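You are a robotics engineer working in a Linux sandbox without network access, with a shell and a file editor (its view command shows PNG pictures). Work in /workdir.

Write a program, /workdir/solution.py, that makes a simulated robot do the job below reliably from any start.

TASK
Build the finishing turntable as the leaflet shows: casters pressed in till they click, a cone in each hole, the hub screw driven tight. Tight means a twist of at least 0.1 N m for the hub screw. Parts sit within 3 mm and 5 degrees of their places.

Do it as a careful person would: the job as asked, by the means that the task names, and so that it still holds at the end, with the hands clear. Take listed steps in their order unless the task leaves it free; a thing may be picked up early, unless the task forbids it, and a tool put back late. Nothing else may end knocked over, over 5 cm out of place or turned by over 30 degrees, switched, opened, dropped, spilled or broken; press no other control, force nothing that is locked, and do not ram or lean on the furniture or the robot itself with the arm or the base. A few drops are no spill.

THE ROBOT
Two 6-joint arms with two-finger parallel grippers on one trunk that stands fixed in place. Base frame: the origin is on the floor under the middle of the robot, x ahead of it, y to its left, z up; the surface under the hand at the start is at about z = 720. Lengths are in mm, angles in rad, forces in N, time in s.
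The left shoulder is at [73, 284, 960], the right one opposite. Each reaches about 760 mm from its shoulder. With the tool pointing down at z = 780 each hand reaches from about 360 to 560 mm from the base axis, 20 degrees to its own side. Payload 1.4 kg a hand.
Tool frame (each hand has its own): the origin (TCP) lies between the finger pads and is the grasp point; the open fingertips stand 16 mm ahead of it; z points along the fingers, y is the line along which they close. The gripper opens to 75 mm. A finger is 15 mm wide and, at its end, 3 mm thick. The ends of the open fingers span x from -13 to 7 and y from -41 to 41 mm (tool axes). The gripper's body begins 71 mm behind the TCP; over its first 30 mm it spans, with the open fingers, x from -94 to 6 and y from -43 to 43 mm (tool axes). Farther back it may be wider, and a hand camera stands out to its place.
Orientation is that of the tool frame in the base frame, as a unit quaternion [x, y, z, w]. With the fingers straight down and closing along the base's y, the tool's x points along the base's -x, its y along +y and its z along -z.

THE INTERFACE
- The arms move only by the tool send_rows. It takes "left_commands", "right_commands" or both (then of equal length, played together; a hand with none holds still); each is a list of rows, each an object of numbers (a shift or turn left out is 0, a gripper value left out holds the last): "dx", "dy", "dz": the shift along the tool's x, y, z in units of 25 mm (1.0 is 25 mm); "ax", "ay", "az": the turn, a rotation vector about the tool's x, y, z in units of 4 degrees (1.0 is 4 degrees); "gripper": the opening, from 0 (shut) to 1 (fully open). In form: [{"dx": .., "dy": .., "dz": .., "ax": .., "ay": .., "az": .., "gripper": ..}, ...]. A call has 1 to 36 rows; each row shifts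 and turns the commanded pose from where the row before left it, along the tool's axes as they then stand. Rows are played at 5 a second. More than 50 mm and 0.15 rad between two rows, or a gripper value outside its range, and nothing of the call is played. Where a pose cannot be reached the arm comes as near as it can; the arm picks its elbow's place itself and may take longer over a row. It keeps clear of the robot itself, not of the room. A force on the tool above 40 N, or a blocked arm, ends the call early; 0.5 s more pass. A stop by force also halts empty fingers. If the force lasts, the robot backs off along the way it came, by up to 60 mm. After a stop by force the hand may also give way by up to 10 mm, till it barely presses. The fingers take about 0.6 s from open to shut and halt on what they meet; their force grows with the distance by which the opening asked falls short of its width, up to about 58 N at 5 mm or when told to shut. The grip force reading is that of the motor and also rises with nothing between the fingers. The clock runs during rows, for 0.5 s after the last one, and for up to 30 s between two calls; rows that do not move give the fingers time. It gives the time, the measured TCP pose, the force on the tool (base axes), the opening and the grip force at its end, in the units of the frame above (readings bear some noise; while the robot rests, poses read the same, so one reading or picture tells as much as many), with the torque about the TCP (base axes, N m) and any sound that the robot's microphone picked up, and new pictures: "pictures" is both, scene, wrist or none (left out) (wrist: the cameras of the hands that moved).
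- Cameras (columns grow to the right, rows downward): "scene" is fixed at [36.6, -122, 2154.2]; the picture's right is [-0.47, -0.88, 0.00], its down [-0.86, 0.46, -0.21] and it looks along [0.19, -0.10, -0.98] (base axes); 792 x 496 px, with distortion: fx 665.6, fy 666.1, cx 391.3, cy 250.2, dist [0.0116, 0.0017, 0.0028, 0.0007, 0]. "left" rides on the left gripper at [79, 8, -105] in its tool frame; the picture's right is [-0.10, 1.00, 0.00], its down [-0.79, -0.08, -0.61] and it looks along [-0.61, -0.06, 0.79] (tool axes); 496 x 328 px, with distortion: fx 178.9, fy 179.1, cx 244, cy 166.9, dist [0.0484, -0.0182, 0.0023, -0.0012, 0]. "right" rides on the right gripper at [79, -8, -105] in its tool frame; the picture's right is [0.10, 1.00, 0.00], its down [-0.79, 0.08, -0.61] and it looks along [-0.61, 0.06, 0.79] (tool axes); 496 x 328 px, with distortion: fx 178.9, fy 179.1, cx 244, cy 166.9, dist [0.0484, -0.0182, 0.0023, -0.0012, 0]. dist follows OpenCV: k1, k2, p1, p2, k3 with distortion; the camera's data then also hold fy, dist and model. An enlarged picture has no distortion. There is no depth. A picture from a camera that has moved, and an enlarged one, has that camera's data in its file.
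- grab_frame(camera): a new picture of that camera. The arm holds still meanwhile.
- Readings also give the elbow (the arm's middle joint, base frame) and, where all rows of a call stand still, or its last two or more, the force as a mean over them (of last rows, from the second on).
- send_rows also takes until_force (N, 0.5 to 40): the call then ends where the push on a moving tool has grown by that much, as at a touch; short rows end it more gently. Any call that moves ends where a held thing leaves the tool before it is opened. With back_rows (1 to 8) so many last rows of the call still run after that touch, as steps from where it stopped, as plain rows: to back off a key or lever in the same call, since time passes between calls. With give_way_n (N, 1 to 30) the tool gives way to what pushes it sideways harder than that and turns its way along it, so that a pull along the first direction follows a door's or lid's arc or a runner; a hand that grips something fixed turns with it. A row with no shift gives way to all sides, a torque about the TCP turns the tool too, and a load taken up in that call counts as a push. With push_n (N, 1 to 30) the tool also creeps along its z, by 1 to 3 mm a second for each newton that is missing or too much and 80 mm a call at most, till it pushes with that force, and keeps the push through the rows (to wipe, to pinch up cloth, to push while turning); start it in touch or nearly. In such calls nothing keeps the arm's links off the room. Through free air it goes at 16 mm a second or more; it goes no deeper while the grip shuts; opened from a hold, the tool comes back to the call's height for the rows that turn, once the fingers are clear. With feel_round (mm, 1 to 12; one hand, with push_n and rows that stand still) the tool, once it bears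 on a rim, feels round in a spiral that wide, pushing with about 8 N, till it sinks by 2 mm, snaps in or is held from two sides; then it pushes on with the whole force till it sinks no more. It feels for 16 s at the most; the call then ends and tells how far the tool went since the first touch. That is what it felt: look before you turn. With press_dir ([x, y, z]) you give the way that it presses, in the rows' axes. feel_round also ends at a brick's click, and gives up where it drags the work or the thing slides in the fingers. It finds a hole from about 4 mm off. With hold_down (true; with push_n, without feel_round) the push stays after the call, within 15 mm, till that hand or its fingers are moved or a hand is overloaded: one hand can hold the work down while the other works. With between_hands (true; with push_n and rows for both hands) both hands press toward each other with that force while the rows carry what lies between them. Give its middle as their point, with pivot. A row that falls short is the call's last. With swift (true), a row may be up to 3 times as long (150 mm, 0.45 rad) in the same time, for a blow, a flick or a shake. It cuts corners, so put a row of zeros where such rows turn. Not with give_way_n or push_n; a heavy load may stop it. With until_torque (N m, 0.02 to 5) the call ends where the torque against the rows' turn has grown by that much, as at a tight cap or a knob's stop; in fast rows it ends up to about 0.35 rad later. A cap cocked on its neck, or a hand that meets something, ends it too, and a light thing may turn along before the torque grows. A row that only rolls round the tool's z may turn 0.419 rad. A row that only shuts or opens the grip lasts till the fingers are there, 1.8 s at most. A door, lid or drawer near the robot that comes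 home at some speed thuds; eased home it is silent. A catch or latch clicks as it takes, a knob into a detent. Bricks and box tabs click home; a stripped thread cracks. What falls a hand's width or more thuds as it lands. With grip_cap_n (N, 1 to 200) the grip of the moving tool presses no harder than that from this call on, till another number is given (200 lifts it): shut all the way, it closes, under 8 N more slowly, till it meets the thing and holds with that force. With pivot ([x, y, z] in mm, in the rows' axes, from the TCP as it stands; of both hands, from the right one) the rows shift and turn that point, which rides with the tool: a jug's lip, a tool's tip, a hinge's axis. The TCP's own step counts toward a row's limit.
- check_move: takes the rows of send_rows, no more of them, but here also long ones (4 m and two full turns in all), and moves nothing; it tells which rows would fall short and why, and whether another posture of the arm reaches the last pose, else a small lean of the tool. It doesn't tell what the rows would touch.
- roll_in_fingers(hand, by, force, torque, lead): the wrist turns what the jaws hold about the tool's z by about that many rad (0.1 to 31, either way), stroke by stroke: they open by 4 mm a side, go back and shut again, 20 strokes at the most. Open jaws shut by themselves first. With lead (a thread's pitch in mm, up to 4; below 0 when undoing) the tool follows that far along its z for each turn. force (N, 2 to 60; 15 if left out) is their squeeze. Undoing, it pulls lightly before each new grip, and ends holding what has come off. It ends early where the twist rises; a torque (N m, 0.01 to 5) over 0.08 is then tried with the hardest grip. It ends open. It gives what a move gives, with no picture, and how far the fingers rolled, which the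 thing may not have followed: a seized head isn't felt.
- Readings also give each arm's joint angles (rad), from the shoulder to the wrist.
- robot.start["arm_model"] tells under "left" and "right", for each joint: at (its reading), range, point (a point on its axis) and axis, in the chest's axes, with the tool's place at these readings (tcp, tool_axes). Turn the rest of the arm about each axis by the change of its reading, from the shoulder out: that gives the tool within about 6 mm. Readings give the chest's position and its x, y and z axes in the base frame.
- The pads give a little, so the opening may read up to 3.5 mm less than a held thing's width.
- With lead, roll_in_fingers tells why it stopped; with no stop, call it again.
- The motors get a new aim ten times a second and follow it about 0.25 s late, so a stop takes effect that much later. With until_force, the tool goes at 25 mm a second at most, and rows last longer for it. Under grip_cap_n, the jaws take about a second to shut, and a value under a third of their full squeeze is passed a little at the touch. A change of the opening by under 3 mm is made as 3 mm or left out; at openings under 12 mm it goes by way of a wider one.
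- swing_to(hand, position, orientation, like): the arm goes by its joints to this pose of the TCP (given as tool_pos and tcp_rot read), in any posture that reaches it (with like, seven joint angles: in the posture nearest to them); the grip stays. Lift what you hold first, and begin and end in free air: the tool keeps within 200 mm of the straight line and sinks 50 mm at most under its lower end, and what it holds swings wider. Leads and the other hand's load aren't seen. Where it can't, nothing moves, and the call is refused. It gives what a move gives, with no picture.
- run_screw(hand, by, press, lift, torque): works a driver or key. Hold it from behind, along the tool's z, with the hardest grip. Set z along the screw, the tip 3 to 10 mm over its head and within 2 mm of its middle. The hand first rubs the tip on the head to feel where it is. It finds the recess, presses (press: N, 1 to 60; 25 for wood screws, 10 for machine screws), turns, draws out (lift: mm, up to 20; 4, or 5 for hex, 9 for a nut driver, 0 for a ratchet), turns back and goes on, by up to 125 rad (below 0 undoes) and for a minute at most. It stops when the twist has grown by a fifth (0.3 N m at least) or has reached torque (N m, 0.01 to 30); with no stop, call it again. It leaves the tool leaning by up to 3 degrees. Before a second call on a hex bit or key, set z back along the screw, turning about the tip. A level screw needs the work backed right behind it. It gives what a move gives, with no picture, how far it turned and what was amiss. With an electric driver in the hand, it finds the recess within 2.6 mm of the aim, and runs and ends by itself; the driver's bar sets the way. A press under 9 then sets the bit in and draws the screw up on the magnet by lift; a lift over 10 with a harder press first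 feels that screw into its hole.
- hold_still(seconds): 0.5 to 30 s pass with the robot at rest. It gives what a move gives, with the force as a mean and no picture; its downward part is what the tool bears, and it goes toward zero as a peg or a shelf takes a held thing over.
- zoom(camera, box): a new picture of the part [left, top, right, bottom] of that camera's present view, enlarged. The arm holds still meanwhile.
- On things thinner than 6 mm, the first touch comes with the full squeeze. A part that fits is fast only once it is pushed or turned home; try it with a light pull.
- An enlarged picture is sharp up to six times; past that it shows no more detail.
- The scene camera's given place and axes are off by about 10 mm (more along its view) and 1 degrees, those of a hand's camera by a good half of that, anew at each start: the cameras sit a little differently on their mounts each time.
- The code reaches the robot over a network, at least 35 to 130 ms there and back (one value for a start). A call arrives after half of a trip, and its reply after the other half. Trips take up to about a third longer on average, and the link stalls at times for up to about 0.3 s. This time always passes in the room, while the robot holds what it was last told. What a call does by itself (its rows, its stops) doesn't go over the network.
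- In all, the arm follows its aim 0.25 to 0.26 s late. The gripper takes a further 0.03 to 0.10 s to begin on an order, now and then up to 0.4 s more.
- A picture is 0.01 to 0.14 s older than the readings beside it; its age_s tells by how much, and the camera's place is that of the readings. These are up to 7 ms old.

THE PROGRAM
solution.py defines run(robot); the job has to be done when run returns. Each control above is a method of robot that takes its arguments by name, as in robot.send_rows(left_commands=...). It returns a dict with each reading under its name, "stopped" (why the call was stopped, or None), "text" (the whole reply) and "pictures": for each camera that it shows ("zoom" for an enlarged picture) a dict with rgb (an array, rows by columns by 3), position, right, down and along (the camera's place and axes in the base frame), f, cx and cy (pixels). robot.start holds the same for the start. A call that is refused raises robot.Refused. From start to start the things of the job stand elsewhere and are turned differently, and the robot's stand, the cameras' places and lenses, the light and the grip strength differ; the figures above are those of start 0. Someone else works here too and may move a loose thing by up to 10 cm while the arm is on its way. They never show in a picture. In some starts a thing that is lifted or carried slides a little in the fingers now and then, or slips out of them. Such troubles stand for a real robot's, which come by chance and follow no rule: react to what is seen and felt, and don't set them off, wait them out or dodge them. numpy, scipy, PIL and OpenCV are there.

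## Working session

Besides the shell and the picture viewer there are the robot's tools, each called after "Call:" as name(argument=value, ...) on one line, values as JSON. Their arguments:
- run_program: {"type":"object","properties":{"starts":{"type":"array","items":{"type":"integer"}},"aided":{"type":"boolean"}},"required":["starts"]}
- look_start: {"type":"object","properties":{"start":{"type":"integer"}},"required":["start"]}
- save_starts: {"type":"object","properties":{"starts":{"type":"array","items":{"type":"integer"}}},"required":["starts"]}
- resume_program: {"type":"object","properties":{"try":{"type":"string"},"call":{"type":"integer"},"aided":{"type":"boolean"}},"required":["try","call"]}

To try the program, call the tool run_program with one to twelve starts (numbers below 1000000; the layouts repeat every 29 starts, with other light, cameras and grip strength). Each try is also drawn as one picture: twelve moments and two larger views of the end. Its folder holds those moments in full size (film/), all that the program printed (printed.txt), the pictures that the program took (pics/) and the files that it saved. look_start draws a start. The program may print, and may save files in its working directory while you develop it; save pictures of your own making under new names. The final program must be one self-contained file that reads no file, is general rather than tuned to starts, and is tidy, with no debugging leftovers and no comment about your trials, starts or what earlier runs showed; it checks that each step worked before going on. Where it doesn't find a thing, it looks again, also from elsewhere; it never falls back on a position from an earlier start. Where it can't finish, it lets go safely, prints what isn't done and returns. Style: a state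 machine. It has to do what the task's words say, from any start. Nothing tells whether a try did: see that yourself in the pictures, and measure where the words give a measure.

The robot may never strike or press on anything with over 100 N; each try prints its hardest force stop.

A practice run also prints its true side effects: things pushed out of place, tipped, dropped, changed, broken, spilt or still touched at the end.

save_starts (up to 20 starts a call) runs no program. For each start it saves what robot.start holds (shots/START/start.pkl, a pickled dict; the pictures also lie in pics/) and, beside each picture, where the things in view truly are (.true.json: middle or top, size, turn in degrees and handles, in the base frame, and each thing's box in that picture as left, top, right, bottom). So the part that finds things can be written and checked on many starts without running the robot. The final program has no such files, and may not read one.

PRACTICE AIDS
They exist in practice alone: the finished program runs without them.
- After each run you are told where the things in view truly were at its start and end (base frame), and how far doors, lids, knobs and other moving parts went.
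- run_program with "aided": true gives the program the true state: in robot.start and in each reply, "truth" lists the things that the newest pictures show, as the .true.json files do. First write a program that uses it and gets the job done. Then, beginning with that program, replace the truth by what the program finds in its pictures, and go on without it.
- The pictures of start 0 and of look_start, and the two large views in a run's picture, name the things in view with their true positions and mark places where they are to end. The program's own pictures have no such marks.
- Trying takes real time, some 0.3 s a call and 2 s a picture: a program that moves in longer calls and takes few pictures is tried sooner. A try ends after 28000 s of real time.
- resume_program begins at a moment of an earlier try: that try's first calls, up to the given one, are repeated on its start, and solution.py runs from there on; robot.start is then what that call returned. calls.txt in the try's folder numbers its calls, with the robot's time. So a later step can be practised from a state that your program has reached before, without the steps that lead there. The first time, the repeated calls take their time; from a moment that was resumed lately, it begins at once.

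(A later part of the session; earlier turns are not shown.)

```bash
cd /workdir && cat src/n_job.py
```

```text
# ---------------------------------------------------------------- the job, as a state machine

class State(Enum):
    SURVEY = auto()
    CHOOSE = auto()
    SEARCH = auto()
    EXAMINE = auto()
    TAKE = auto()
    CARRY = auto()
    SET_DOWN = auto()
    INSERT = auto()
    CLICK = auto()
    CHECK = auto()
    REVIEW = auto()
    FETCH_DRIVER = auto()
    SEAT_BIT = auto()
    DRIVE = auto()
    RETURN_DRIVER = auto()
    FINISH = auto()
    RECOVER = auto()
    GIVE_UP = auto()
    DONE = auto()


def leaflet(scene):
    """All seats, in the leaflet's order."""
    return ([Seat(scene, CASTER, BASE, (*hole, 11), 10, 10) for hole in BASE.holes]
            + [Seat(scene, SLEEVE, BASE, (0, 0, 21), 46), Seat(scene, PLATTER, BASE, (0, 0, 35), 32)]
            + [Seat(scene, CONE, PLATTER, (*hole, 4), 8, 8) for hole in PLATTER.holes]
            + [Seat(scene, WASHER, PLATTER, (0, 0, 28.4), 3.6), Seat(scene, SCREW, PLATTER, (0, 0, 28), 9.4, 9.4)])


class Job:
    """Each state is a method of the same name that does one step, checks it, and gives the next state.
    Trouble in any of them leads to RECOVER."""

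    PECKS = np.array([[(0, 0), (0, 0), (0, 0), (1, 0), (-1, 0), (0, 1), (0, -1)],
                      [(0, 0), (0, 0), (2, 0), (-2, 0), (1, 1), (-1, -1), (0, 0)],
                      [(0, 0), (1, -1), (-1, 1), (0, 2), (0, -2), (3, 0), (-3, 0)]])
    ABOVE_ALL = TABLE + 96
    THREAD = 6.6
    MOST_TROUBLES, MOST_STATES, MOST_SETBACKS, MOST_SECONDS = 45, 500, 6, 6000

    def __init__(self, robot):
        self.robot, self.cell = robot, Cell(robot)
        self.scene = self.cell.scene
        self.steps, self.filled = leaflet(self.scene), []
        self.cones, (self.washer, self.screw) = self.steps[-8:-2], self.steps[-2:]
        self.arm = self.part = self.move = self.unchecked = self.driver_home = None
        self.places, self.setbacks = [], []
        self.states = self.troubles = self.sweeps = self.searches = self.attempts = self.detours = self.drives = self.reviews_due = 0
        self.tight = self.quitting = False
        self.driven = 0.0

    def run(self, state=State.SURVEY):
        while state is not State.DONE:
            self.states += 1
            state = self.step(State.GIVE_UP if self.is_spent() and not self.quitting else state)
        missing = [f"{count} {shape.name}(s) not fitted" for shape, count in Counter(seat.shape for seat in self.free).items()]
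        missing += ["the hub screw isn't tight"] * (not self.tight)
        missing += ["the driver isn't back in its block"] * (self.driver_home is not None)
        print("Not done: " + "; ".join(missing) if missing else "The turntable is built.")

    def step(self, state):
        try:
            return getattr(self, state.name.lower())()
        except (Trouble, self.robot.Refused, ValueError, IndexError) as trouble:
            print(f"{state.name}: {trouble}")
            self.troubles += 1
            if self.troubles > self.MOST_TROUBLES + 12:
                return State.DONE
            if state in (State.EXAMINE, State.TAKE):
                self.setbacks.append(self.part.middle)
            if state in (State.TAKE, State.INSERT, State.SET_DOWN, State.FETCH_DRIVER, State.DRIVE):
                self.arm.shunned.append(self.arm.q)
            return State.RECOVER

    def is_spent(self):
        seconds = max(arm.reply["time_s"] for arm in self.cell.arms.values())
        return self.troubles > self.MOST_TROUBLES or self.states > self.MOST_STATES or seconds > self.MOST_SECONDS

    @property
    def free(self):
        return [seat for seat in self.steps if seat not in self.filled]

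    @property
    def seats(self):
        """The free seats of the leaflet's present step."""
        return [seat for seat in self.free if seat.shape is self.free[0].shape]

    @property
    def wanted(self):
        return Counter(seat.shape for seat in self.free if seat.shape is not PLATTER)

    def use(self, arm):
        self.arm = arm
        self.cell.make_way(arm)
        return arm

    def setbacks_at(self, part):
        return sum(length(part.middle - place) < 20 for place in self.setbacks)

    def fill(self, seat):
        """Count a seat as filled, and make a fresh start for the next one."""
        self.filled += [seat] * (seat not in self.filled)
        self.scene.fitted += [seat] * (seat not in self.scene.fitted and seat.shape is not PLATTER)
        self.searches = self.detours = 0
        for arm in self.cell.arms.values():
            arm.shunned = []

    def unfill(self, seat):
        """Count the part at a seat as a loose one again."""
        print(f"the {seat.shape.name} doesn't sit in its place")
        self.filled = [other for other in self.filled if other is not seat]
        self.scene.fitted.remove(seat)
        self.part = Thing(seat.shape, seat.pose, 2.0)
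        self.scene.loose.append(self.part)

    def notice(self, views, near, radius):
        """Find the loose parts round a point. A cone that stands in one of the mounted platter's holes isn't loose."""
        self.cell.notice(views, self.wanted, near, radius)
        if self.cell.level_of(PLATTER) == TABLE:
            return
        for part in [part for part in self.scene.loose if part.shape is CONE and tilt_of(part.pose) < 6]:
            foot = place(inverse(self.scene.fixtures[PLATTER].pose) @ part.pose)
            if abs(length(foot[:2]) - length(PLATTER.holes[0])) < 4 and abs(foot[2] - self.cones[0].foot[2]) < 3.5:
                self.scene.loose.remove(part)
                for seat in self.cones:
                    if length(seat.middle - part.middle) < 8:
                        self.fill(seat)

    # ------------------------------------------------------------ finding parts

    def survey(self):
        cell = self.cell
        if self.sweeps == 3:
            return State.GIVE_UP
        self.sweeps += 1
        for arm in cell.arms.values():
            arm.swing(arm.parked)
        cell.calibrate(cell.sweep(15 * (self.sweeps - 1)))
        cell.place_fixtures()
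        if any(shape not in self.scene.fixtures for shape in (BASE, PLATTER, DRIVER)):
            return State.SURVEY
        cell.study_base()
        cell.place_fixtures()
        cell.notice(cell.survey, self.wanted, np.array([200.0, -130.0, TABLE]), 720)
        cell.survey = None
        return State.CHOOSE

    def choose(self):
        things = [*self.scene.loose, *self.scene.fixtures.values()] if self.free else []
        parts = [part for part in things if part.shape is self.free[0].shape and self.setbacks_at(part) < self.MOST_SETBACKS]
        if self.reviews_due and not any(part.shape is CONE for part in parts):
            return State.REVIEW
        if not self.free:
            return State.FINISH if self.tight else State.FETCH_DRIVER
        if not parts:
            return State.GIVE_UP if self.free[0].shape is PLATTER else State.SEARCH

        def difficulty(part):
            nearest = min((length(other.middle - part.middle) for other in self.scene.loose if other is not part), default=99)
            return 3 * self.setbacks_at(part) + (tilt_of(part.pose) > 20) + (nearest < 50) - part.agreement

        self.part = min(parts, key=difficulty)
        return State.EXAMINE

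    def search(self):
        """Look closely at the next place where a missing part may lie: first where one was lost, then all over."""
        if not self.places:
            if self.searches == 2:
                return State.GIVE_UP
            self.searches += 1
            rows = [grid([x], np.arange(-640, 480, 170)[::way] + 60 * self.searches - 60, [TABLE])
                    for x, way in ((280, 1), (450, -1), (620, 1))]
            self.places = [place for place in np.concatenate(rows) if self.scene.has_room_near(place)]
        target = self.places.pop(0)
        views = [self.cell.sight(target, 290, 170, slant=10 + 12 * (self.searches // 2))]
        views += [self.cell.arms[views[0].hand].look(spot, 80) for spot in target + grid([-60, 60], [-60, 60], [0])]
        self.notice(views, target, 150)
        return State.CHOOSE

    def examine(self):
        """Look closely at the chosen part and its neighbours, and plan its move. One view will do for a part that
        stands upright where it was expected."""
        cell, part, views, filled = self.cell, self.part, [], len(self.filled)
        if part.shape is PLATTER:
            if not cell.track(PLATTER, cell.sight(part.middle, 280, 130, slant=15), 10):
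                cell.refind(PLATTER)
        else:
            for slant in (28, 12):
                views.append(cell.sight(part.middle, 170, 55, slant=slant, unlike=views, apart=30, skip=[part, *self.scene.loose]))
                if tilt_of(part.pose) < 5 or len(views) == 2:
                    self.notice(views, part.middle, 60)
                    found = min((other for other in self.scene.loose if other.shape is part.shape),
                                key=lambda other: length(other.middle - part.middle), default=None)
                    gap = length(found.middle - part.middle) if found else np.inf
                    if gap < 5 and tilt_of(found.pose) < 3 and found.agreement > 0.4:
                        break
            if len(self.filled) > filled:
                return State.CHOOSE
            if gap > 30:
                self.setbacks += [part.middle] * 2
                self.places.insert(0, part.middle * [1, 1, 0] + [0, 0, TABLE])
                return State.SEARCH
            self.part = part = found
        self.move = plan_move(cell, part, {arm: arm.takings(part) for arm in cell.arms.values()}, self.seats, 5 * self.detours)
        if self.move is None or self.move.cost > DEAD_END:
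            raise Trouble(f"no hand can move the {part.shape.name} at {part.middle.round()}")
        return State.TAKE

    # ------------------------------------------------------------ moving parts

    def take(self):
        arm, part, move = self.use(self.move.arm), self.part, self.move
        if part.shape is not PLATTER:
            part.pose = move.taking @ move.grasp
        offset = place(move.taking @ shift(*arm.FINGERTIPS)) - part.middle
        arm.hover(move.taking, 30, 40, move.opening)
        self.cell.follow_part(arm, part)
        arm.move(placed(move.taking, part.middle + offset + [0, 0, 3]) @ shift(*-arm.FINGERTIPS), 15)
        self.cell.follow_part(arm, part)
        arm.steer(part.middle + offset, arm.FINGERTIPS, (0.9, 0.8, 1.2))
        if length(place(arm.pose @ shift(*arm.FINGERTIPS)) - part.middle - offset) > 4.5:
            raise Trouble(f"the fingers don't get round the {part.shape.name}")
        arm.grip(part)
        self.attempts = 0
        arm.rise(30, 25)
        return State.CARRY

    def carry(self):
        """Bring the held part over a free seat, or over a free spot of the table, as suits the way it is held."""
        cell, arm = self.cell, self.use(self.arm)
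        arm.inspect()
        part, ways = Thing(arm.held.shape, arm.pose @ arm.held.pose), {arm: arm.holding()}
        if self.attempts < len(self.PECKS) and not self.quitting:
            self.move = plan_move(cell, part, ways, self.seats, 5 * self.detours + 4)
        else:
            self.move = cheapest(detours(cell, part, ways, self.seats))
        self.move = self.move or plan_shedding(cell, arm)
        seat = self.move.seat
        if seat is None:
            arm.hover(self.move.setting, 30, 50)
            return State.SET_DOWN
        planned, plate = seat.middle, self.scene.fixtures[seat.plate]
        arm.hover(self.move.setting, seat.entry + 22, max(seat.entry + 22, self.ABOVE_ALL - seat.pose[2, 3]))
        if part.shape is PLATTER:
            view = cell.sight(plate.middle, 320, 130, slant=58, skip=[plate])
            there = cell.fit_plate(BASE, view, 8).support > 0.4
        else:
            view = arm.look(plate.middle, 130)
            there = cell.track(seat.plate, view, 10, 12)
        if not there:
            self.use(arm).park()
            cell.refind(seat.plate)
            return State.CARRY
        if part.shape is CONE and len(self.seats) > 1 and cone_votes(view, seat.pose) > 0.6:
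            self.fill(seat)
            return State.CARRY
        return State.INSERT if length(seat.middle - planned) < 14 else State.CARRY

    def set_down(self):
        arm = self.arm
        goal = self.move.setting @ arm.held.pose
        arm.approach(goal)
        arm.sink_to(goal[2, 3] - 3)
        self.part = arm.let_go(arm.held.shape.width + arm.RELEASE)
        self.detours += 1
        if self.part.shape is PLATTER:
            self.cell.place_plate(PLATTER, self.part.pose)
        else:
            self.part.agreement = 2.0
            self.scene.loose.append(self.part)
        arm.rise(30, 25)
        return State.GIVE_UP if self.quitting else State.CHOOSE

    def insert(self):
        """Aim by sight, feel for the hole, and lower the part into it. Each touch beside the hole tells the rim's
        true height, and so sharpens the aim; a shallow seat is touched beside the hole on purpose."""
        arm, seat = self.arm, self.move.seat
        pecks = self.PECKS[self.attempts] * (2.2 if seat.shape in (PLATTER, WASHER) else 1.3)
        pecks = np.r_[[(0, 6)], pecks] if seat.entry < 6 else pecks
        across = unit(arm.pose[:3, 1] * [1, 1, 0])
        offsets = pecks @ [np.cross(across, [0, 0, 1]), across]
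        self.attempts += 1
        arm.sounds, touch = [], None
        arm.approach(shift(*offsets[0]) @ seat.mouth)
        arm.inspect()
        for offset in offsets:
            if not self.follow_seat(seat):
                return State.CARRY
            arm.aim(shift(*offset) @ seat.mouth)
            rim = touch or seat.mouth[2, 3]
            depth = arm.peck(rim)
            if depth > (min(4.5, seat.entry - 1.3) if touch else 5.0):
                if arm.lower_into(seat.pose):
                    return self.release(seat)
                arm.approach(seat.mouth)
                continue
            if depth < (1.0 if touch else 4.0):
                touch = self.learn_from_touch(seat)
            arm.sink_to((touch or rim) + arm.HOVER, rows=2)
        raise Trouble(f"the {seat.shape.name} didn't go into its seat")

    def follow_seat(self, seat):
        """Follow a seat's plate with the holding hand's camera, unless the held platter hides it."""
        return seat.shape is PLATTER or self.cell.track(seat.plate, self.arm.look(self.scene.fixtures[seat.plate].middle, 130))

    def learn_from_touch(self, seat):
        """See how the held part, which stands on the seat's rim, lies to the seat; gives the height of its foot."""
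        self.arm.inspect()
        if seat.shape is PLATTER:
            self.cell.relate_platter(self.arm, seat.foot[2] + seat.entry)
        elif self.follow_seat(seat):
            self.arm.touch_at(seat.mouth[2, 3])
        return self.arm.foot[2]

    def release(self, seat):
        arm, self.unchecked = self.arm, seat
        part = arm.let_go(seat.shape.width + arm.RELEASE)
        if seat.shape is PLATTER:
            self.cell.place_plate(PLATTER, placed(part.pose, [*place(part.pose)[:2], self.cell.MOUNTED]))
            self.scene.fitted = [other for other in self.scene.fitted if other.shape is SLEEVE]
        else:
            self.scene.fitted.append(seat)
        arm.rise(30, 25)
        return State.CLICK if seat.shape is CASTER else State.CHECK

    def click(self):
        """Press a caster home with the shut fingertips, harder and harder till it clicks."""
        seat = self.unchecked
        for _ in range(3):
            if self.has_clicked():
                break
            push = cheapest(plan_push(arm, place(seat.pose @ shift(z=CASTER.height + 2))) for arm in self.cell.arms.values())
            arm = self.use(push.arm)
            arm.hover(push.pose, 12, 16, 0)
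            if not self.cell.track(BASE, arm.look(self.scene.fixtures[BASE].middle, 130), 8):
                self.cell.refind(BASE)
                return State.CLICK
            top, way = place(seat.pose @ shift(z=CASTER.height + 2)), arm.sinking(arm.FINGERTIPS)[0]
            arm.move(placed(push.pose, top - arm.HOVER * way) @ shift(*-arm.FINGERTIPS), 12)
            arm.steer(top - arm.HOVER * way, arm.FINGERTIPS, (4.0, 0.8, 0.6))
            arm.sink(arm.FINGERTIPS, place(arm.pose @ shift(*arm.FINGERTIPS))[2] - top[2], 0.012)
            for force in (12, 6, 6, 6):
                if not self.has_clicked() and place(arm.pose @ shift(*arm.FINGERTIPS))[2] > top[2] - 9:
                    arm.press([0, 0, -force], arm.FINGERTIPS, force / 12)
            arm.relax()
            arm.rise(25, 25)
        return self.conclude(self.has_clicked())

    def has_clicked(self):
        return any("snap" in arm.sounds for arm in self.cell.arms.values())

    def check(self):
        """See that the part just set in sits in its place."""
        cell, seat, platter = self.cell, self.unchecked, self.scene.fixtures[PLATTER]
        if seat.shape is PLATTER:
            if not cell.track(PLATTER, cell.sight(seat.middle, 260, 130, slant=20, skip=[platter]), 6):
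                cell.refind(PLATTER)
            return self.conclude(True)
        if seat.shape is CONE:
            view, self.reviews_due = self.arm.look(platter.middle, 130), 3
            if cell.track(PLATTER, view, 8) and cone_votes(view, seat.pose) > 0.3:
                return self.conclude(True)
            self.conclude(True)
            return State.REVIEW
        return self.conclude(cell.are_filled([seat])[0])

    def conclude(self, filled):
        """Count the seat just worked on as filled, or its part as a loose one again."""
        seat, self.unchecked = self.unchecked, None
        for arm in self.cell.arms.values():
            arm.sounds = []
        if filled:
            self.fill(seat)
            return State.CHOOSE
        self.unfill(seat)
        return State.EXAMINE

    def review(self):
        """See which of the platter's holes truly have their cones."""
        self.reviews_due -= 1
        for seat, filled in zip(self.cones, self.cell.are_filled(self.cones)):
            if filled and seat not in self.filled:
                self.fill(seat)
            elif not filled and seat in self.filled:
                self.unfill(seat)
        self.reviews_due = 0
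        return State.CHOOSE

    # ------------------------------------------------------------ the hub screw

    @property
    def screw_pose(self):
        return self.screw.pose @ shift(z=-self.driven)

    @property
    def screw_top(self):
        return self.screw_pose @ shift(z=SCREW.height)

    def fetch_driver(self):
        driver = self.scene.fixtures[DRIVER]
        self.move = cheapest(move for arm in self.cell.arms.values()
                             for move in plan_driving(arm, driver_takings(arm, driver), place(self.screw_top)))
        if self.move is None:
            print("no hand can bring the driver to the screw")
            return State.GIVE_UP
        arm = self.use(self.move.arm)
        arm.travel(arm.joints(self.move.taking @ shift(z=-DRIVER.APPROACH)), self.move.opening)
        fit = fit_pose(DRIVER, driver.pose, [arm.look(driver.middle + [0, 0, 20], 130)], spread_matrix((1, 1, 5), (3, 3, 2)), (6, 3, 1.5, 1))
        if fit.support < 0.3:
            self.cell.refind_driver()
            raise Trouble("the driver wasn't in front of the hand")
        driver.pose = fit.pose
        T = driver.pose @ inverse(self.move.grasp)
        arm.move(T, 15)
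        arm.steer(place(T), (0, 0, 0), 1.2)
        arm.grip(driver)
        self.driver_home = driver.pose
        arm.move(raised(arm.pose, DRIVER.DRAW), 10)
        return State.SEAT_BIT

    def seat_bit(self):
        """Lower the bit into the screw's recess, watched from two sides by the other hand."""
        cell, arm = self.cell, self.use(self.arm)
        self.drives += 1
        move = cheapest(plan_driving(arm, arm.holding(), place(self.screw_top)))
        if move is None or self.drives > 5:
            return State.GIVE_UP
        arm.hover(move.setting, 22, 26)
        watcher, posts = cell.other(arm), []
        for _ in range(2):
            posts.append(cell.sight(place(self.screw_top), 220, 130, slant=65, unlike=posts, apart=70, skip=[self.screw]))
        if cell.fit_plate(PLATTER, posts[-1], 8, 6).support < 0.3:
            self.use(arm).park()
            cell.refind(PLATTER)
            return State.SEAT_BIT
        posts = [view.q for view in posts]
        for look in range(30):
            top, views = self.screw_top, []
            posts.reverse()
            for q in posts:
                if abs(q - watcher.q).max() > 0.05:
                    watcher.travel(q)
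                views.append(watcher.look(place(top) + [0, 0, 45], 75))
                if pin(views[-1], HEAD, self.screw_pose, [(WASHER, self.washer.pose)]) < 0.3:
                    raise Trouble("the screw's head isn't to be seen")
            arm.read(watcher.reply)
            tip, support = find_bit(views, arm.pose @ arm.held.pose, 6 if look else 16)
            if support < 0.35:
                raise Trouble("the driver's bit isn't to be seen")
            arm.held.pose = inverse(arm.pose) @ tip
            miss, way = place(tip) - place(top), arm.sinking(place(arm.held.pose))[0]
            if miss[2] < -1.8 and length(miss[:2]) < 0.6 - 0.4 * miss[2]:
                return State.DRIVE
            if length((miss + way * max(miss[2], 0))[:2]) < 1.0 and -1.8 < miss[2] < 11:
                arm.sink_to(top[2, 3] - 5)
                continue
            if miss[2] < 2:
                arm.sink_to(top[2, 3] + arm.HOVER)
            arm.aim(top)
        raise Trouble("the bit didn't go into the recess")

    def drive(self):
        """Press the driver, which starts it, and follow the screw down till the clutch clicks."""
        arm, point = self.arm, place(self.arm.held.pose)
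        start, arm.sounds = arm.foot[2], []
        down = arm.joints(raised(arm.pose, -0.5)) - arm.joints(arm.pose)
        arm.press([0, 0, -15], point, 1.0)
        for spell in range(26):
            arm.send([arm.order + down * (spell < 12)] * 8)
            if "click" in arm.sounds:
                break
            if spell in (14, 19):
                arm.press([0, 0, -2.5], point, 0.5)
        arm.relax()
        self.driven = float(np.clip(self.driven + start - arm.foot[2], 0, self.THREAD))
        self.tight = "click" in arm.sounds and self.driven > self.THREAD / 2
        arm.move(raised(arm.pose, 22), 8)
        return State.RETURN_DRIVER if self.tight else State.SEAT_BIT

    def return_driver(self):
        arm = self.use(self.arm)
        rim = placed(self.driver_home, [*place(self.driver_home)[:2], TABLE + BLOCK.thickness])
        arm.hover(rim @ inverse(arm.held.pose), 12, 25)
        for offset in np.r_[np.zeros((2, 3)), ring(4, 0, 6), ring(8, 0, 12)]:
            arm.aim(shift(*offset) @ rim, 0.8)
            arm.sink_to(rim[2, 3] - 12)
            if arm.foot[2] < rim[2, 3] - 6:
                break
            arm.sink_to(rim[2, 3] + arm.HOVER)
        else:
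            raise Trouble("the bit didn't go into the block")
        arm.move(arm.upright_at(placed(rim, [*arm.foot[:2], DRIVER.REST - 2])), 10)
        arm.let_go(arm.FULL_OPENING)
        self.scene.set_fixture(DRIVER, self.driver_home)
        self.driver_home, self.reviews_due = None, 3
        arm.move(arm.pose @ shift(z=-DRIVER.APPROACH), 15)
        return State.GIVE_UP if self.quitting else State.CHOOSE

    # ------------------------------------------------------------ endings

    def finish(self):
        """Take the hands clear."""
        for arm in self.cell.arms.values():
            self.use(arm).park()
        return State.DONE

    def recover(self):
        """Find out what the hands still hold, lift them clear, and take up the job where it makes sense."""
        if self.cell.survey is not None:
            return State.GIVE_UP if self.quitting else State.SURVEY
        for arm in self.cell.arms.values():
            arm.rest(2)
            if arm.has_lost():
                lost, arm.held = Thing(arm.held.shape, arm.pose @ arm.held.pose), None
                print(f"the {lost.shape.name} has slipped out of the {arm.hand} hand")
                self.places.insert(0, lost.middle * [1, 1, 0] + [0, 0, TABLE])
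                if lost.shape is PLATTER:
                    self.scene.set_fixture(PLATTER, placed(np.eye(4), self.places[0]))
            if arm.pose[2, 3] < self.ABOVE_ALL:
                arm.relax()
                arm.rest(3, None if arm.held else max(arm.opening, self.move.opening if self.move else 0))
                arm.rise(self.ABOVE_ALL + 10 - arm.pose[2, 3])
        if self.quitting or self.driver_home is not None and not self.arm.held:
            return State.GIVE_UP
        if self.arm and self.arm.held:
            if self.arm.held.shape is DRIVER:
                return State.RETURN_DRIVER if self.tight else State.SEAT_BIT
            return State.CARRY
        if self.unchecked:
            return State.CLICK if self.unchecked.shape is CASTER else State.CHECK
        return State.CHOOSE

    def give_up(self):
        """Put down what is held: in its place or on a free spot, and failing that, gently where it is."""
        if not self.quitting:
            self.quitting, self.troubles = True, self.MOST_TROUBLES
        arm = self.arm
        if arm and arm.held:
            if self.troubles < self.MOST_TROUBLES + 6:
                return State.RETURN_DRIVER if arm.held.shape is DRIVER else State.CARRY
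            points = np.concatenate(arm.held.shape.hulls(arm.pose @ arm.held.pose))
            arm.follow(arm.joints(straight(arm.pose, raised(arm.pose, (self.scene.ground_at(points) - points[:, 2]).max()), 10)))
            arm.let_go(arm.FULL_OPENING)
            arm.rise(60)
        return State.FINISH


def run(robot):
    Job(robot).run()
```

```bash
cd /workdir && cat dev/job.py && cat snap.py && cat s.py && cat w.py && cat t35.py
```

```text
# ---- dev wrapper for the whole job
import zlib as _zl, io as _io, os as _os, resource as _res
NAMES={'painting cone':CONE,'ball caster':CASTER,'bronze sleeve':SLEEVE,'hub washer':WASHER,'hub screw':SCREW,'turntable platter':PLATTER,'turntable base':BASE}
SHAPES={s.name:s for s in (BASE,PLATTER,PLATTER_RIM,CASTER_TRAY,CONE_TRAY,HUB_TRAY,BLOCK,DRIVER,HEAD,*KIT)}
_G=globals()
class _P(_pk.Pickler):
    def persistent_id(s,o):
        if o is s.job.robot: return ('robot',)
        if o is s.job.scene.ground: return ('ground',)
        if isinstance(o,(Plate,Solid,Driver)): return ('shape',o.name)
        if isinstance(o,type) and _G.get(o.__name__) is o: return ('class',o.__name__)
        if isinstance(o,np.ndarray) and o.dtype==np.uint8 and o.ndim==3: return ('zeros',o.shape)
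class _U(_pk.Unpickler):
    def persistent_load(s,p):
        return {'robot':lambda:s.robot,'ground':lambda:np.zeros(FINE.shape,np.float32),'shape':lambda:SHAPES[p[1]],'class':lambda:_G[p[1]],'zeros':lambda:np.zeros(p[1],np.uint8)}[p[0]]()
def snapshot(job,state):
    b=_io.BytesIO(); p=_P(b); p.job=job; p.dump(job)
    with open('states.pkl','ab') as f: _pk.dump((job.robot.n,job.robot.t,state.name,_zl.compress(b.getvalue())),f)
def snapshots(run):
    with open(f'/workdir/runs/{run}/states.pkl','rb') as f:
        while True:
            try: yield _pk.load(f)
            except Exception: return
def restore(blob,robot):
    u=_U(_io.BytesIO(_zl.decompress(blob))); u.robot=robot; job=u.load(); job.scene.lay_ground()
    class R: start=_pk.load(open('/workdir/runs/014_start0/log.pkl','rb'))[2]
    fresh=Job(R)
    for a,b in [(job,fresh),(job.cell,fresh.cell),(job.scene,fresh.scene),*zip(job.cell.arms.values(),fresh.cell.arms.values())]:
        for k,v in vars(b).items():
            if k not in vars(a) and k not in ('steps','filled','cones'): setattr(a,k,v)
    return job
def f1(x): return '('+' '.join('%.1f'%v for v in np.ravel(x))+')'
def f0(x): return '('+' '.join('%.0f'%v for v in np.ravel(x))+')'
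def true_near(robot,shape,p):
    ts=[t for t in robot.truth or [] if NAMES.get(t['name']) is shape]
    if not ts: return ''
    t=min(ts,key=lambda t:length(np.array(t['centre'])-p)); return f"T{f0(t['centre'])}t{t['tilt']}"
def around(cls,name,after):
    f=getattr(cls,name) if not isinstance(cls,dict) else cls[name]
    def g(*a,**k):
        t0=_time.process_time(); r=f(*a,**k); after(r,_time.process_time()-t0,*a,**k); return r
    if isinstance(cls,dict): cls[name]=g
    else: setattr(cls,name,g)
def say(*a): print('   ',*a)
def instrument(robot):
    S={'state':''}
    def kept(v,dt,a,*b,**k): keep(S['state'],v,n=robot.n,held=a.held and (a.held.shape.name,a.held.pose))
    around(Arm,'picture',kept)
    around(Hand,'peck',lambda r,dt,a,rim:say('peck depth %.1f'%r,'#%d'%robot.n))
    steer=Arm.steer
    def st2(a,target,point,tol,*b):
        n=robot.n; m0=target-place(a.pose@shift(*point)); steer(a,target,point,tol,*b); m=target-place(a.pose@shift(*point)); w=a.sinking(point)[0]
        if np.max(tol)>3: m,m0=[np.r_[(x+w*x[2])[:2],x[2]] for x in (m,m0)]
        say('steer',robot.n-n,f1(m0),'->',f1(m),'tilt %.1f'%tilt_of(a.pose@a.held.pose) if a.held else '','J3 %.2f'%a.q[2])
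    Arm.steer=st2
    touch=Hand.touch_at
    def tch(a,h):
        b=a.foot; touch(a,h); m=a.foot-place(S['job'].move.seat.mouth); say('touch corr',f1(a.foot-b),'miss',f1(m[:2]))
    Hand.touch_at=tch
    around(Cell,'relate_platter',lambda r,dt,c,a,h:say('touch platter miss',f1(a.foot-place(S['job'].move.seat.mouth))))
    def filled(r,dt,seat,views):
        fit=fit_pose(seat,np.eye(4),views,spread_matrix(4,3),(4.0,2.5,1.5,1.0,0.6))
        say('seat',r,'%.1f mm %.1f deg %.2f'%(length(carry(fit.pose,seat.shape.middle)-seat.shape.middle)[0],tilt_of(fit.pose),fit.support),f1([cone_votes(v,fit.pose) for v in views]) if seat.shape is CONE else '',f0(seat.middle),true_near(robot,seat.shape,seat.middle))
    around(Seat,'is_filled',filled)
    def insp(r,dt,a):
        p=a.held.pose; say('held %.2f'%r,f1(a.pinched(p)),'lean %.1f %.1f'%(np.degrees(np.arctan2(p[0,2],-p[2,2])),np.degrees(np.arcsin(p[1,2]))),'h %.1f'%((a.pinched(p)-place(p))@p[:3,2]),'w',a.opening)
    around(Hand,'inspect',insp)
    around(Cell,'fit_plate',lambda r,dt,c,plate,view,*b:say('plate',plate.name,'%.2f'%r.support,'sight %.2f'%r.in_sight,f1(step_between(c.scene.fixtures[plate].pose,r.pose)[2:]*[57.3,1,1,1]),'#%d'%robot.n))
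    around(_G,'find_parts',lambda r,dt,sc,*b:say('found %.0fs'%dt,'; '.join(f'{p.shape.name}{f0(p.middle)}t{tilt_of(p.pose):.0f} a{p.agreement:.2f} {true_near(robot,p.shape,p.middle) if len(r)<5 else ""}' for p in r)))
    around(_G,'relocate',lambda r,dt,sc,part,*b:say('reloc',None if r is None else f1(place(r)-place(part.pose))))
    def pm(m,dt,c,part,*b):
        say('plan %.0fs'%dt,m and f"{m.arm.hand} cost {m.cost:.1f} {'seat' if m.seat else 'TABLE'}{f0(place(m.setting@m.grasp))} t{tilt_of(m.setting@m.grasp):.0f} slant {180-tilt_of(m.taking):.0f}/{180-tilt_of(m.setting):.0f} open {m.opening}")
    around(_G,'plan_move',pm)
    around(_G,'pin',lambda r,dt,*b:say('pin %.2f'%r))
    around(_G,'find_bit',lambda r,dt,v,g,s:say('bit %.2f'%r[1],'vs guess',f1(place(r[0])-place(g)),'miss',f1(place(r[0])-place(S['job'].screw_top)),'tilt %.1f'%tilt_of(r[0])))
    around(Hand,'grip',lambda r,dt,a,p:say('grip',a.opening))
    around(Calibration,'find_fingers',lambda r,dt,c,h,v:say('fingers',h,r))
    read=Arm.read
    def rd(a,reply):
        if reply.get('heard') and reply is not getattr(a,'reply',None): say('HEARD',reply['heard'],'#%d'%robot.n)
        read(a,reply)
    Arm.read=rd
    step=Job.step
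    def st(job,state):
        S['state']=state.name; S['job']=job
        if job.cell.survey is None: snapshot(job,state)
        print(f'#{robot.n} {robot.t:.0f}s cpu{_time.process_time():.0f} {state.name}',job.free[0].shape.name if job.free else '',len(job.free))
        age=(_time.time()-T0)/60
        alive=[d for d in _os.listdir('..') if d[:3]==_os.path.basename(_os.getcwd())[:3] and _os.path.exists(f'../{d}/out.txt') and not _os.path.exists(f'../{d}/done')]
        if STOP(job,state) or age>CAP or (age>SOFT and len(alive)<=FEW) or job.troubles>TROUBLES and not job.quitting:
            print('STOPPED age %.0f'%age); raise SystemError('stop')
        return step(job,state)
    Job.step=st
    for name in [s.name.lower() for s in State if s is not State.DONE]:
        def wrap(f):
            def g(job):
                try: return f(job)
                except (ValueError,IndexError): _tb.print_exc(file=_sys.stdout); raise
            return g
        setattr(Job,name,wrap(getattr(Job,name)))
    return S
def verdict(robot):
    robot.grab_frame(camera='scene'); T=robot.truth or []
    get=lambda n:[t for t in T if t['name']==n]
    for n in NAMES:
        print('END',n,' '.join(f"{f0(t['centre'])}t{t['tilt']}" for t in get(n)))
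    print('END',[(t['name'][-5:],t['centre'],t.get('tilt',t.get('now'))) for t in T if 'screwdriver' in t['name']])
STOP,CAP,SOFT,FEW,TROUBLES=(lambda job,state:False),52,42,3,10
T0=_time.time()
def go(robot):
    S=instrument(robot)
    try:
        if robot.start['time_s']>0:
            run=open('/workdir/resume.txt').read().split()[0]; t=robot.start['time_s']
            n,t0,name,blob=min(snapshots(run),key=lambda s:abs(s[1]-t)+1e-9*s[0]); print('resumed',n,t0,t,name)
            job=restore(blob,robot); robot.n,robot.t=n,t
            job.run(State[name])
        else: Job(robot).run()
    except SystemError: pass
    finally:
        print('END t %.0f calls %d cpu %.0f mem %d'%(robot.t,robot.n,_time.process_time(),_res.getrusage(0).ru_maxrss/1024))
        print('END wall %.0f min'%((_time.time()-T0)/60)); open('done','w')
        if robot.truth: verdict(robot)
import sys,time,os
from devtools import *
exec(source()); exec(open('dev/rec.py').read()); exec(open('dev/job.py').read())
class FakeRobot:
    Refused=KeyError; n=t=0; truth=None
def job_at(run,n,name=None):
    s=[s for s in snapshots(run) if s[0]>=n and name in (None,s[2])][0]; print('snapshot',s[:3]); return restore(s[3],FakeRobot())
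def views(run,a,b=None):
    out=[]
    with open(f'/workdir/runs/{run}/views.pkl','rb') as f:
        while True:
            try: t=pickle.load(f)
            except Exception: break
            n=t[8].get('n',0)
            if n>(b or a): break
            if n>=a:
                p=dict(t[1],rgb=cv2.imdecode(t[1]['rgb'],1)); v=View(p,*t[2:6]); v.pose,v.tool=t[6:8]; v.tag=t[0]; v.more=t[8]; v.n=n; out.append(v)
    return out
def draw(v,things,k=1,col=(255,255,0)):
    im=cv2.resize(np.ascontiguousarray(v.rgb[...,::-1]),None,fx=k,fy=k)
    for t in things:
        if v.scale(t.middle)<50:
            for u in t.shape.edges(v,t.pose).seen(v,t.pose)[1]:
                if abs(u).max()<3000: cv2.circle(im,tuple(np.rint((u+.5)*k-.5).astype(int)),1,col,-1)
    cv2.putText(im,f'{v.n} {v.tag}',(4,22),0,.7,(0,255,255),2)
    return im
import sys,re,glob,os
def summary(run,lo=0,hi=1e9):
    out=[]; cur=None
    for l in open(f'/workdir/runs/{run}/out.txt'):
        l=re.sub(' +',' ',l.rstrip())
        m=re.match(r'#(\d+) (\d+)s cpu(\d+) (\w+) ?(\w*).* (\d+)',l)
        if m:
            n,t,st=int(m[1]),int(m[2]),m[4]
            if st in('CHOOSE','SURVEY') or cur is None: cur=[n,f'#{n} {t}s {m[5][:4]}{m[6]}:']; out.append(cur)
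            else: cur[1]+=' '+{'EXAMINE':'E','TAKE':'T','CARRY':'C','INSERT':'I','CLICK':'K','CHECK':'CH','SET_DOWN':'SD','RECOVER':'R','SEARCH':'S'}.get(st,st)
        elif cur is None: continue
        elif l.startswith(' plan'):
            m=re.search(r'(left|right) cost (\S+) (\w+).* t(\d+) slant (\S+)',l); cur[1]+=f'[{m[1][0]}{float(m[2]):.0f}{"" if m[3]=="seat" else " TAB"+m[4]} {m[5]}]' if m else '[none]'
        elif l.startswith(' peck'): cur[1]+=',%.0f'%float(l.split()[2])
        elif l.startswith(' seat'): cur[1]+='('+l.split()[1][0]+' '.join(l.split()[2:7:2])+')' if 'False' in l or 'REVIEW' not in cur[1] else '.'
        elif l.startswith(' HEARD'): cur[1]+='"'+l.split()[1][:5]
        elif not l.startswith(' ') and not l.startswith('END '): cur[1]+=' !'+l.split(': ',1)[-1].replace('the ','')[:44]+'!'
        elif l.startswith('END t '): out.append([n,l])
    clean=[]
    for n,l in out:
        if not lo<=n<=hi: continue
        m=re.fullmatch(r'#\d+ \d+s (\w+): E\[(\w)(\d+) \S+\] T C\[\w(\d+) \S+\] I((,-?\d+){1,3})( K"snap| K| CH| CH\(T.{14}\))',l)
        if m and BRIEF and int(m[3])<20: clean.append(f'{m[1]}{m[2]}{m[5]}'); continue
        m=re.fullmatch(r'#\d+ \d+s (\w+): (S|E S|E|S !no camera.*R)',l)
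        if m and BRIEF: clean.append(m[2][:3].replace(' ','')); continue
        if clean: print('  ok',' '.join(clean)); clean=[]
        l=re.sub(r'\(F[\d. ]+ 0\.[012]\d\)','o',l)
        print(re.sub(r'(.{8,90}?)\1{2,}',r'\1 (x)',l)[:260])
    if clean: print('  ok',' '.join(clean))
BRIEF=not os.environ.get('ALL')
for pat in sys.argv[1].split(','):
    for r in sorted(glob.glob(f'/workdir/runs/{pat}'),key=lambda s:(len(s),s)): r=os.path.basename(r); print('==',r); summary(r,*map(float,sys.argv[2:]))
exec(open('snap.py').read())
# w.py START:a-b,c ... : views with the held part drawn
ims=[]; cols=int(os.environ.get('COLS',5)); W=1960//cols if cols>4 else 496
for spec in sys.argv[1:]:
    run,ns=spec.split(':'); run=run if '_' in run else open('batch').read().strip()+'_start'+run
    for part in ns.split(','):
        a,b=map(int,(part+'-'+part).split('-')[:2])
        for v in views(run,a,b):
            h=v.more.get('held'); v.tag=run[9:]+v.tag[:5]
            ims.append(cv2.resize(draw(v,[Thing(SHAPES[h[0]],v.tool@h[1])] if h else []),(W,W*328//496),interpolation=cv2.INTER_AREA))
while len(ims)%cols: ims.append(ims[0]*0)
cv2.imwrite('view/a.png',np.vstack([np.hstack(ims[i:i+cols]) for i in range(0,len(ims),cols)]))
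import pickle,sys,re,numpy as np
np.set_printoptions(precision=1,suppress=True,linewidth=200)
def calls(run):
    n=0
    with open(f'/workdir/runs/{run}/log.pkl','rb') as f:
        pickle.load(f)
        while True:
            try: c=pickle.load(f)
            except Exception: return
            if isinstance(c[2],dict): n+=1; c[2].pop('pictures',None); yield n,c
if __name__=='__main__':
  for spec in sys.argv[1:]:
    run,a,b,name=spec.split(':'); run=open('batch').read().strip()+'_start'+run if '_' not in run else run; a,b=int(a),int(b)
    text=open(f'runs/{run}/out.txt').read(); pecks={int(n):float(d) for d,n in re.findall(r'peck depth (\S+) #(\d+)',text) if a<=int(n)<=b}
    C=dict(calls(run)); print(run); rows=[]
    for n,d in pecks.items():
        m=next(k for k in range(n+1,n+40) if C[k][0]=='zoom'); hand=C[n][1]; hand='left' if 'left_commands' in hand else 'right'
        p=np.array(C[n][1].get('x',C[n][2][hand+'_tool_pos'])); T=[t for t in C[m][2]['truth'] if name in t['name']]
        t=min(T,key=lambda t:np.linalg.norm(np.array(t['centre'])-p)); B=[t for t in C[m][2]['truth'] if ('platter' if name in('cone','washer','screw') else 'base') in t['name']]
        print('  #%d d%.1f'%(n,d),t['centre'],'t',t['tilt'],B and (B[0]['centre'],B[0]['yaw']),'F',np.array(C[n][2][hand+'_contact_force']))
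```

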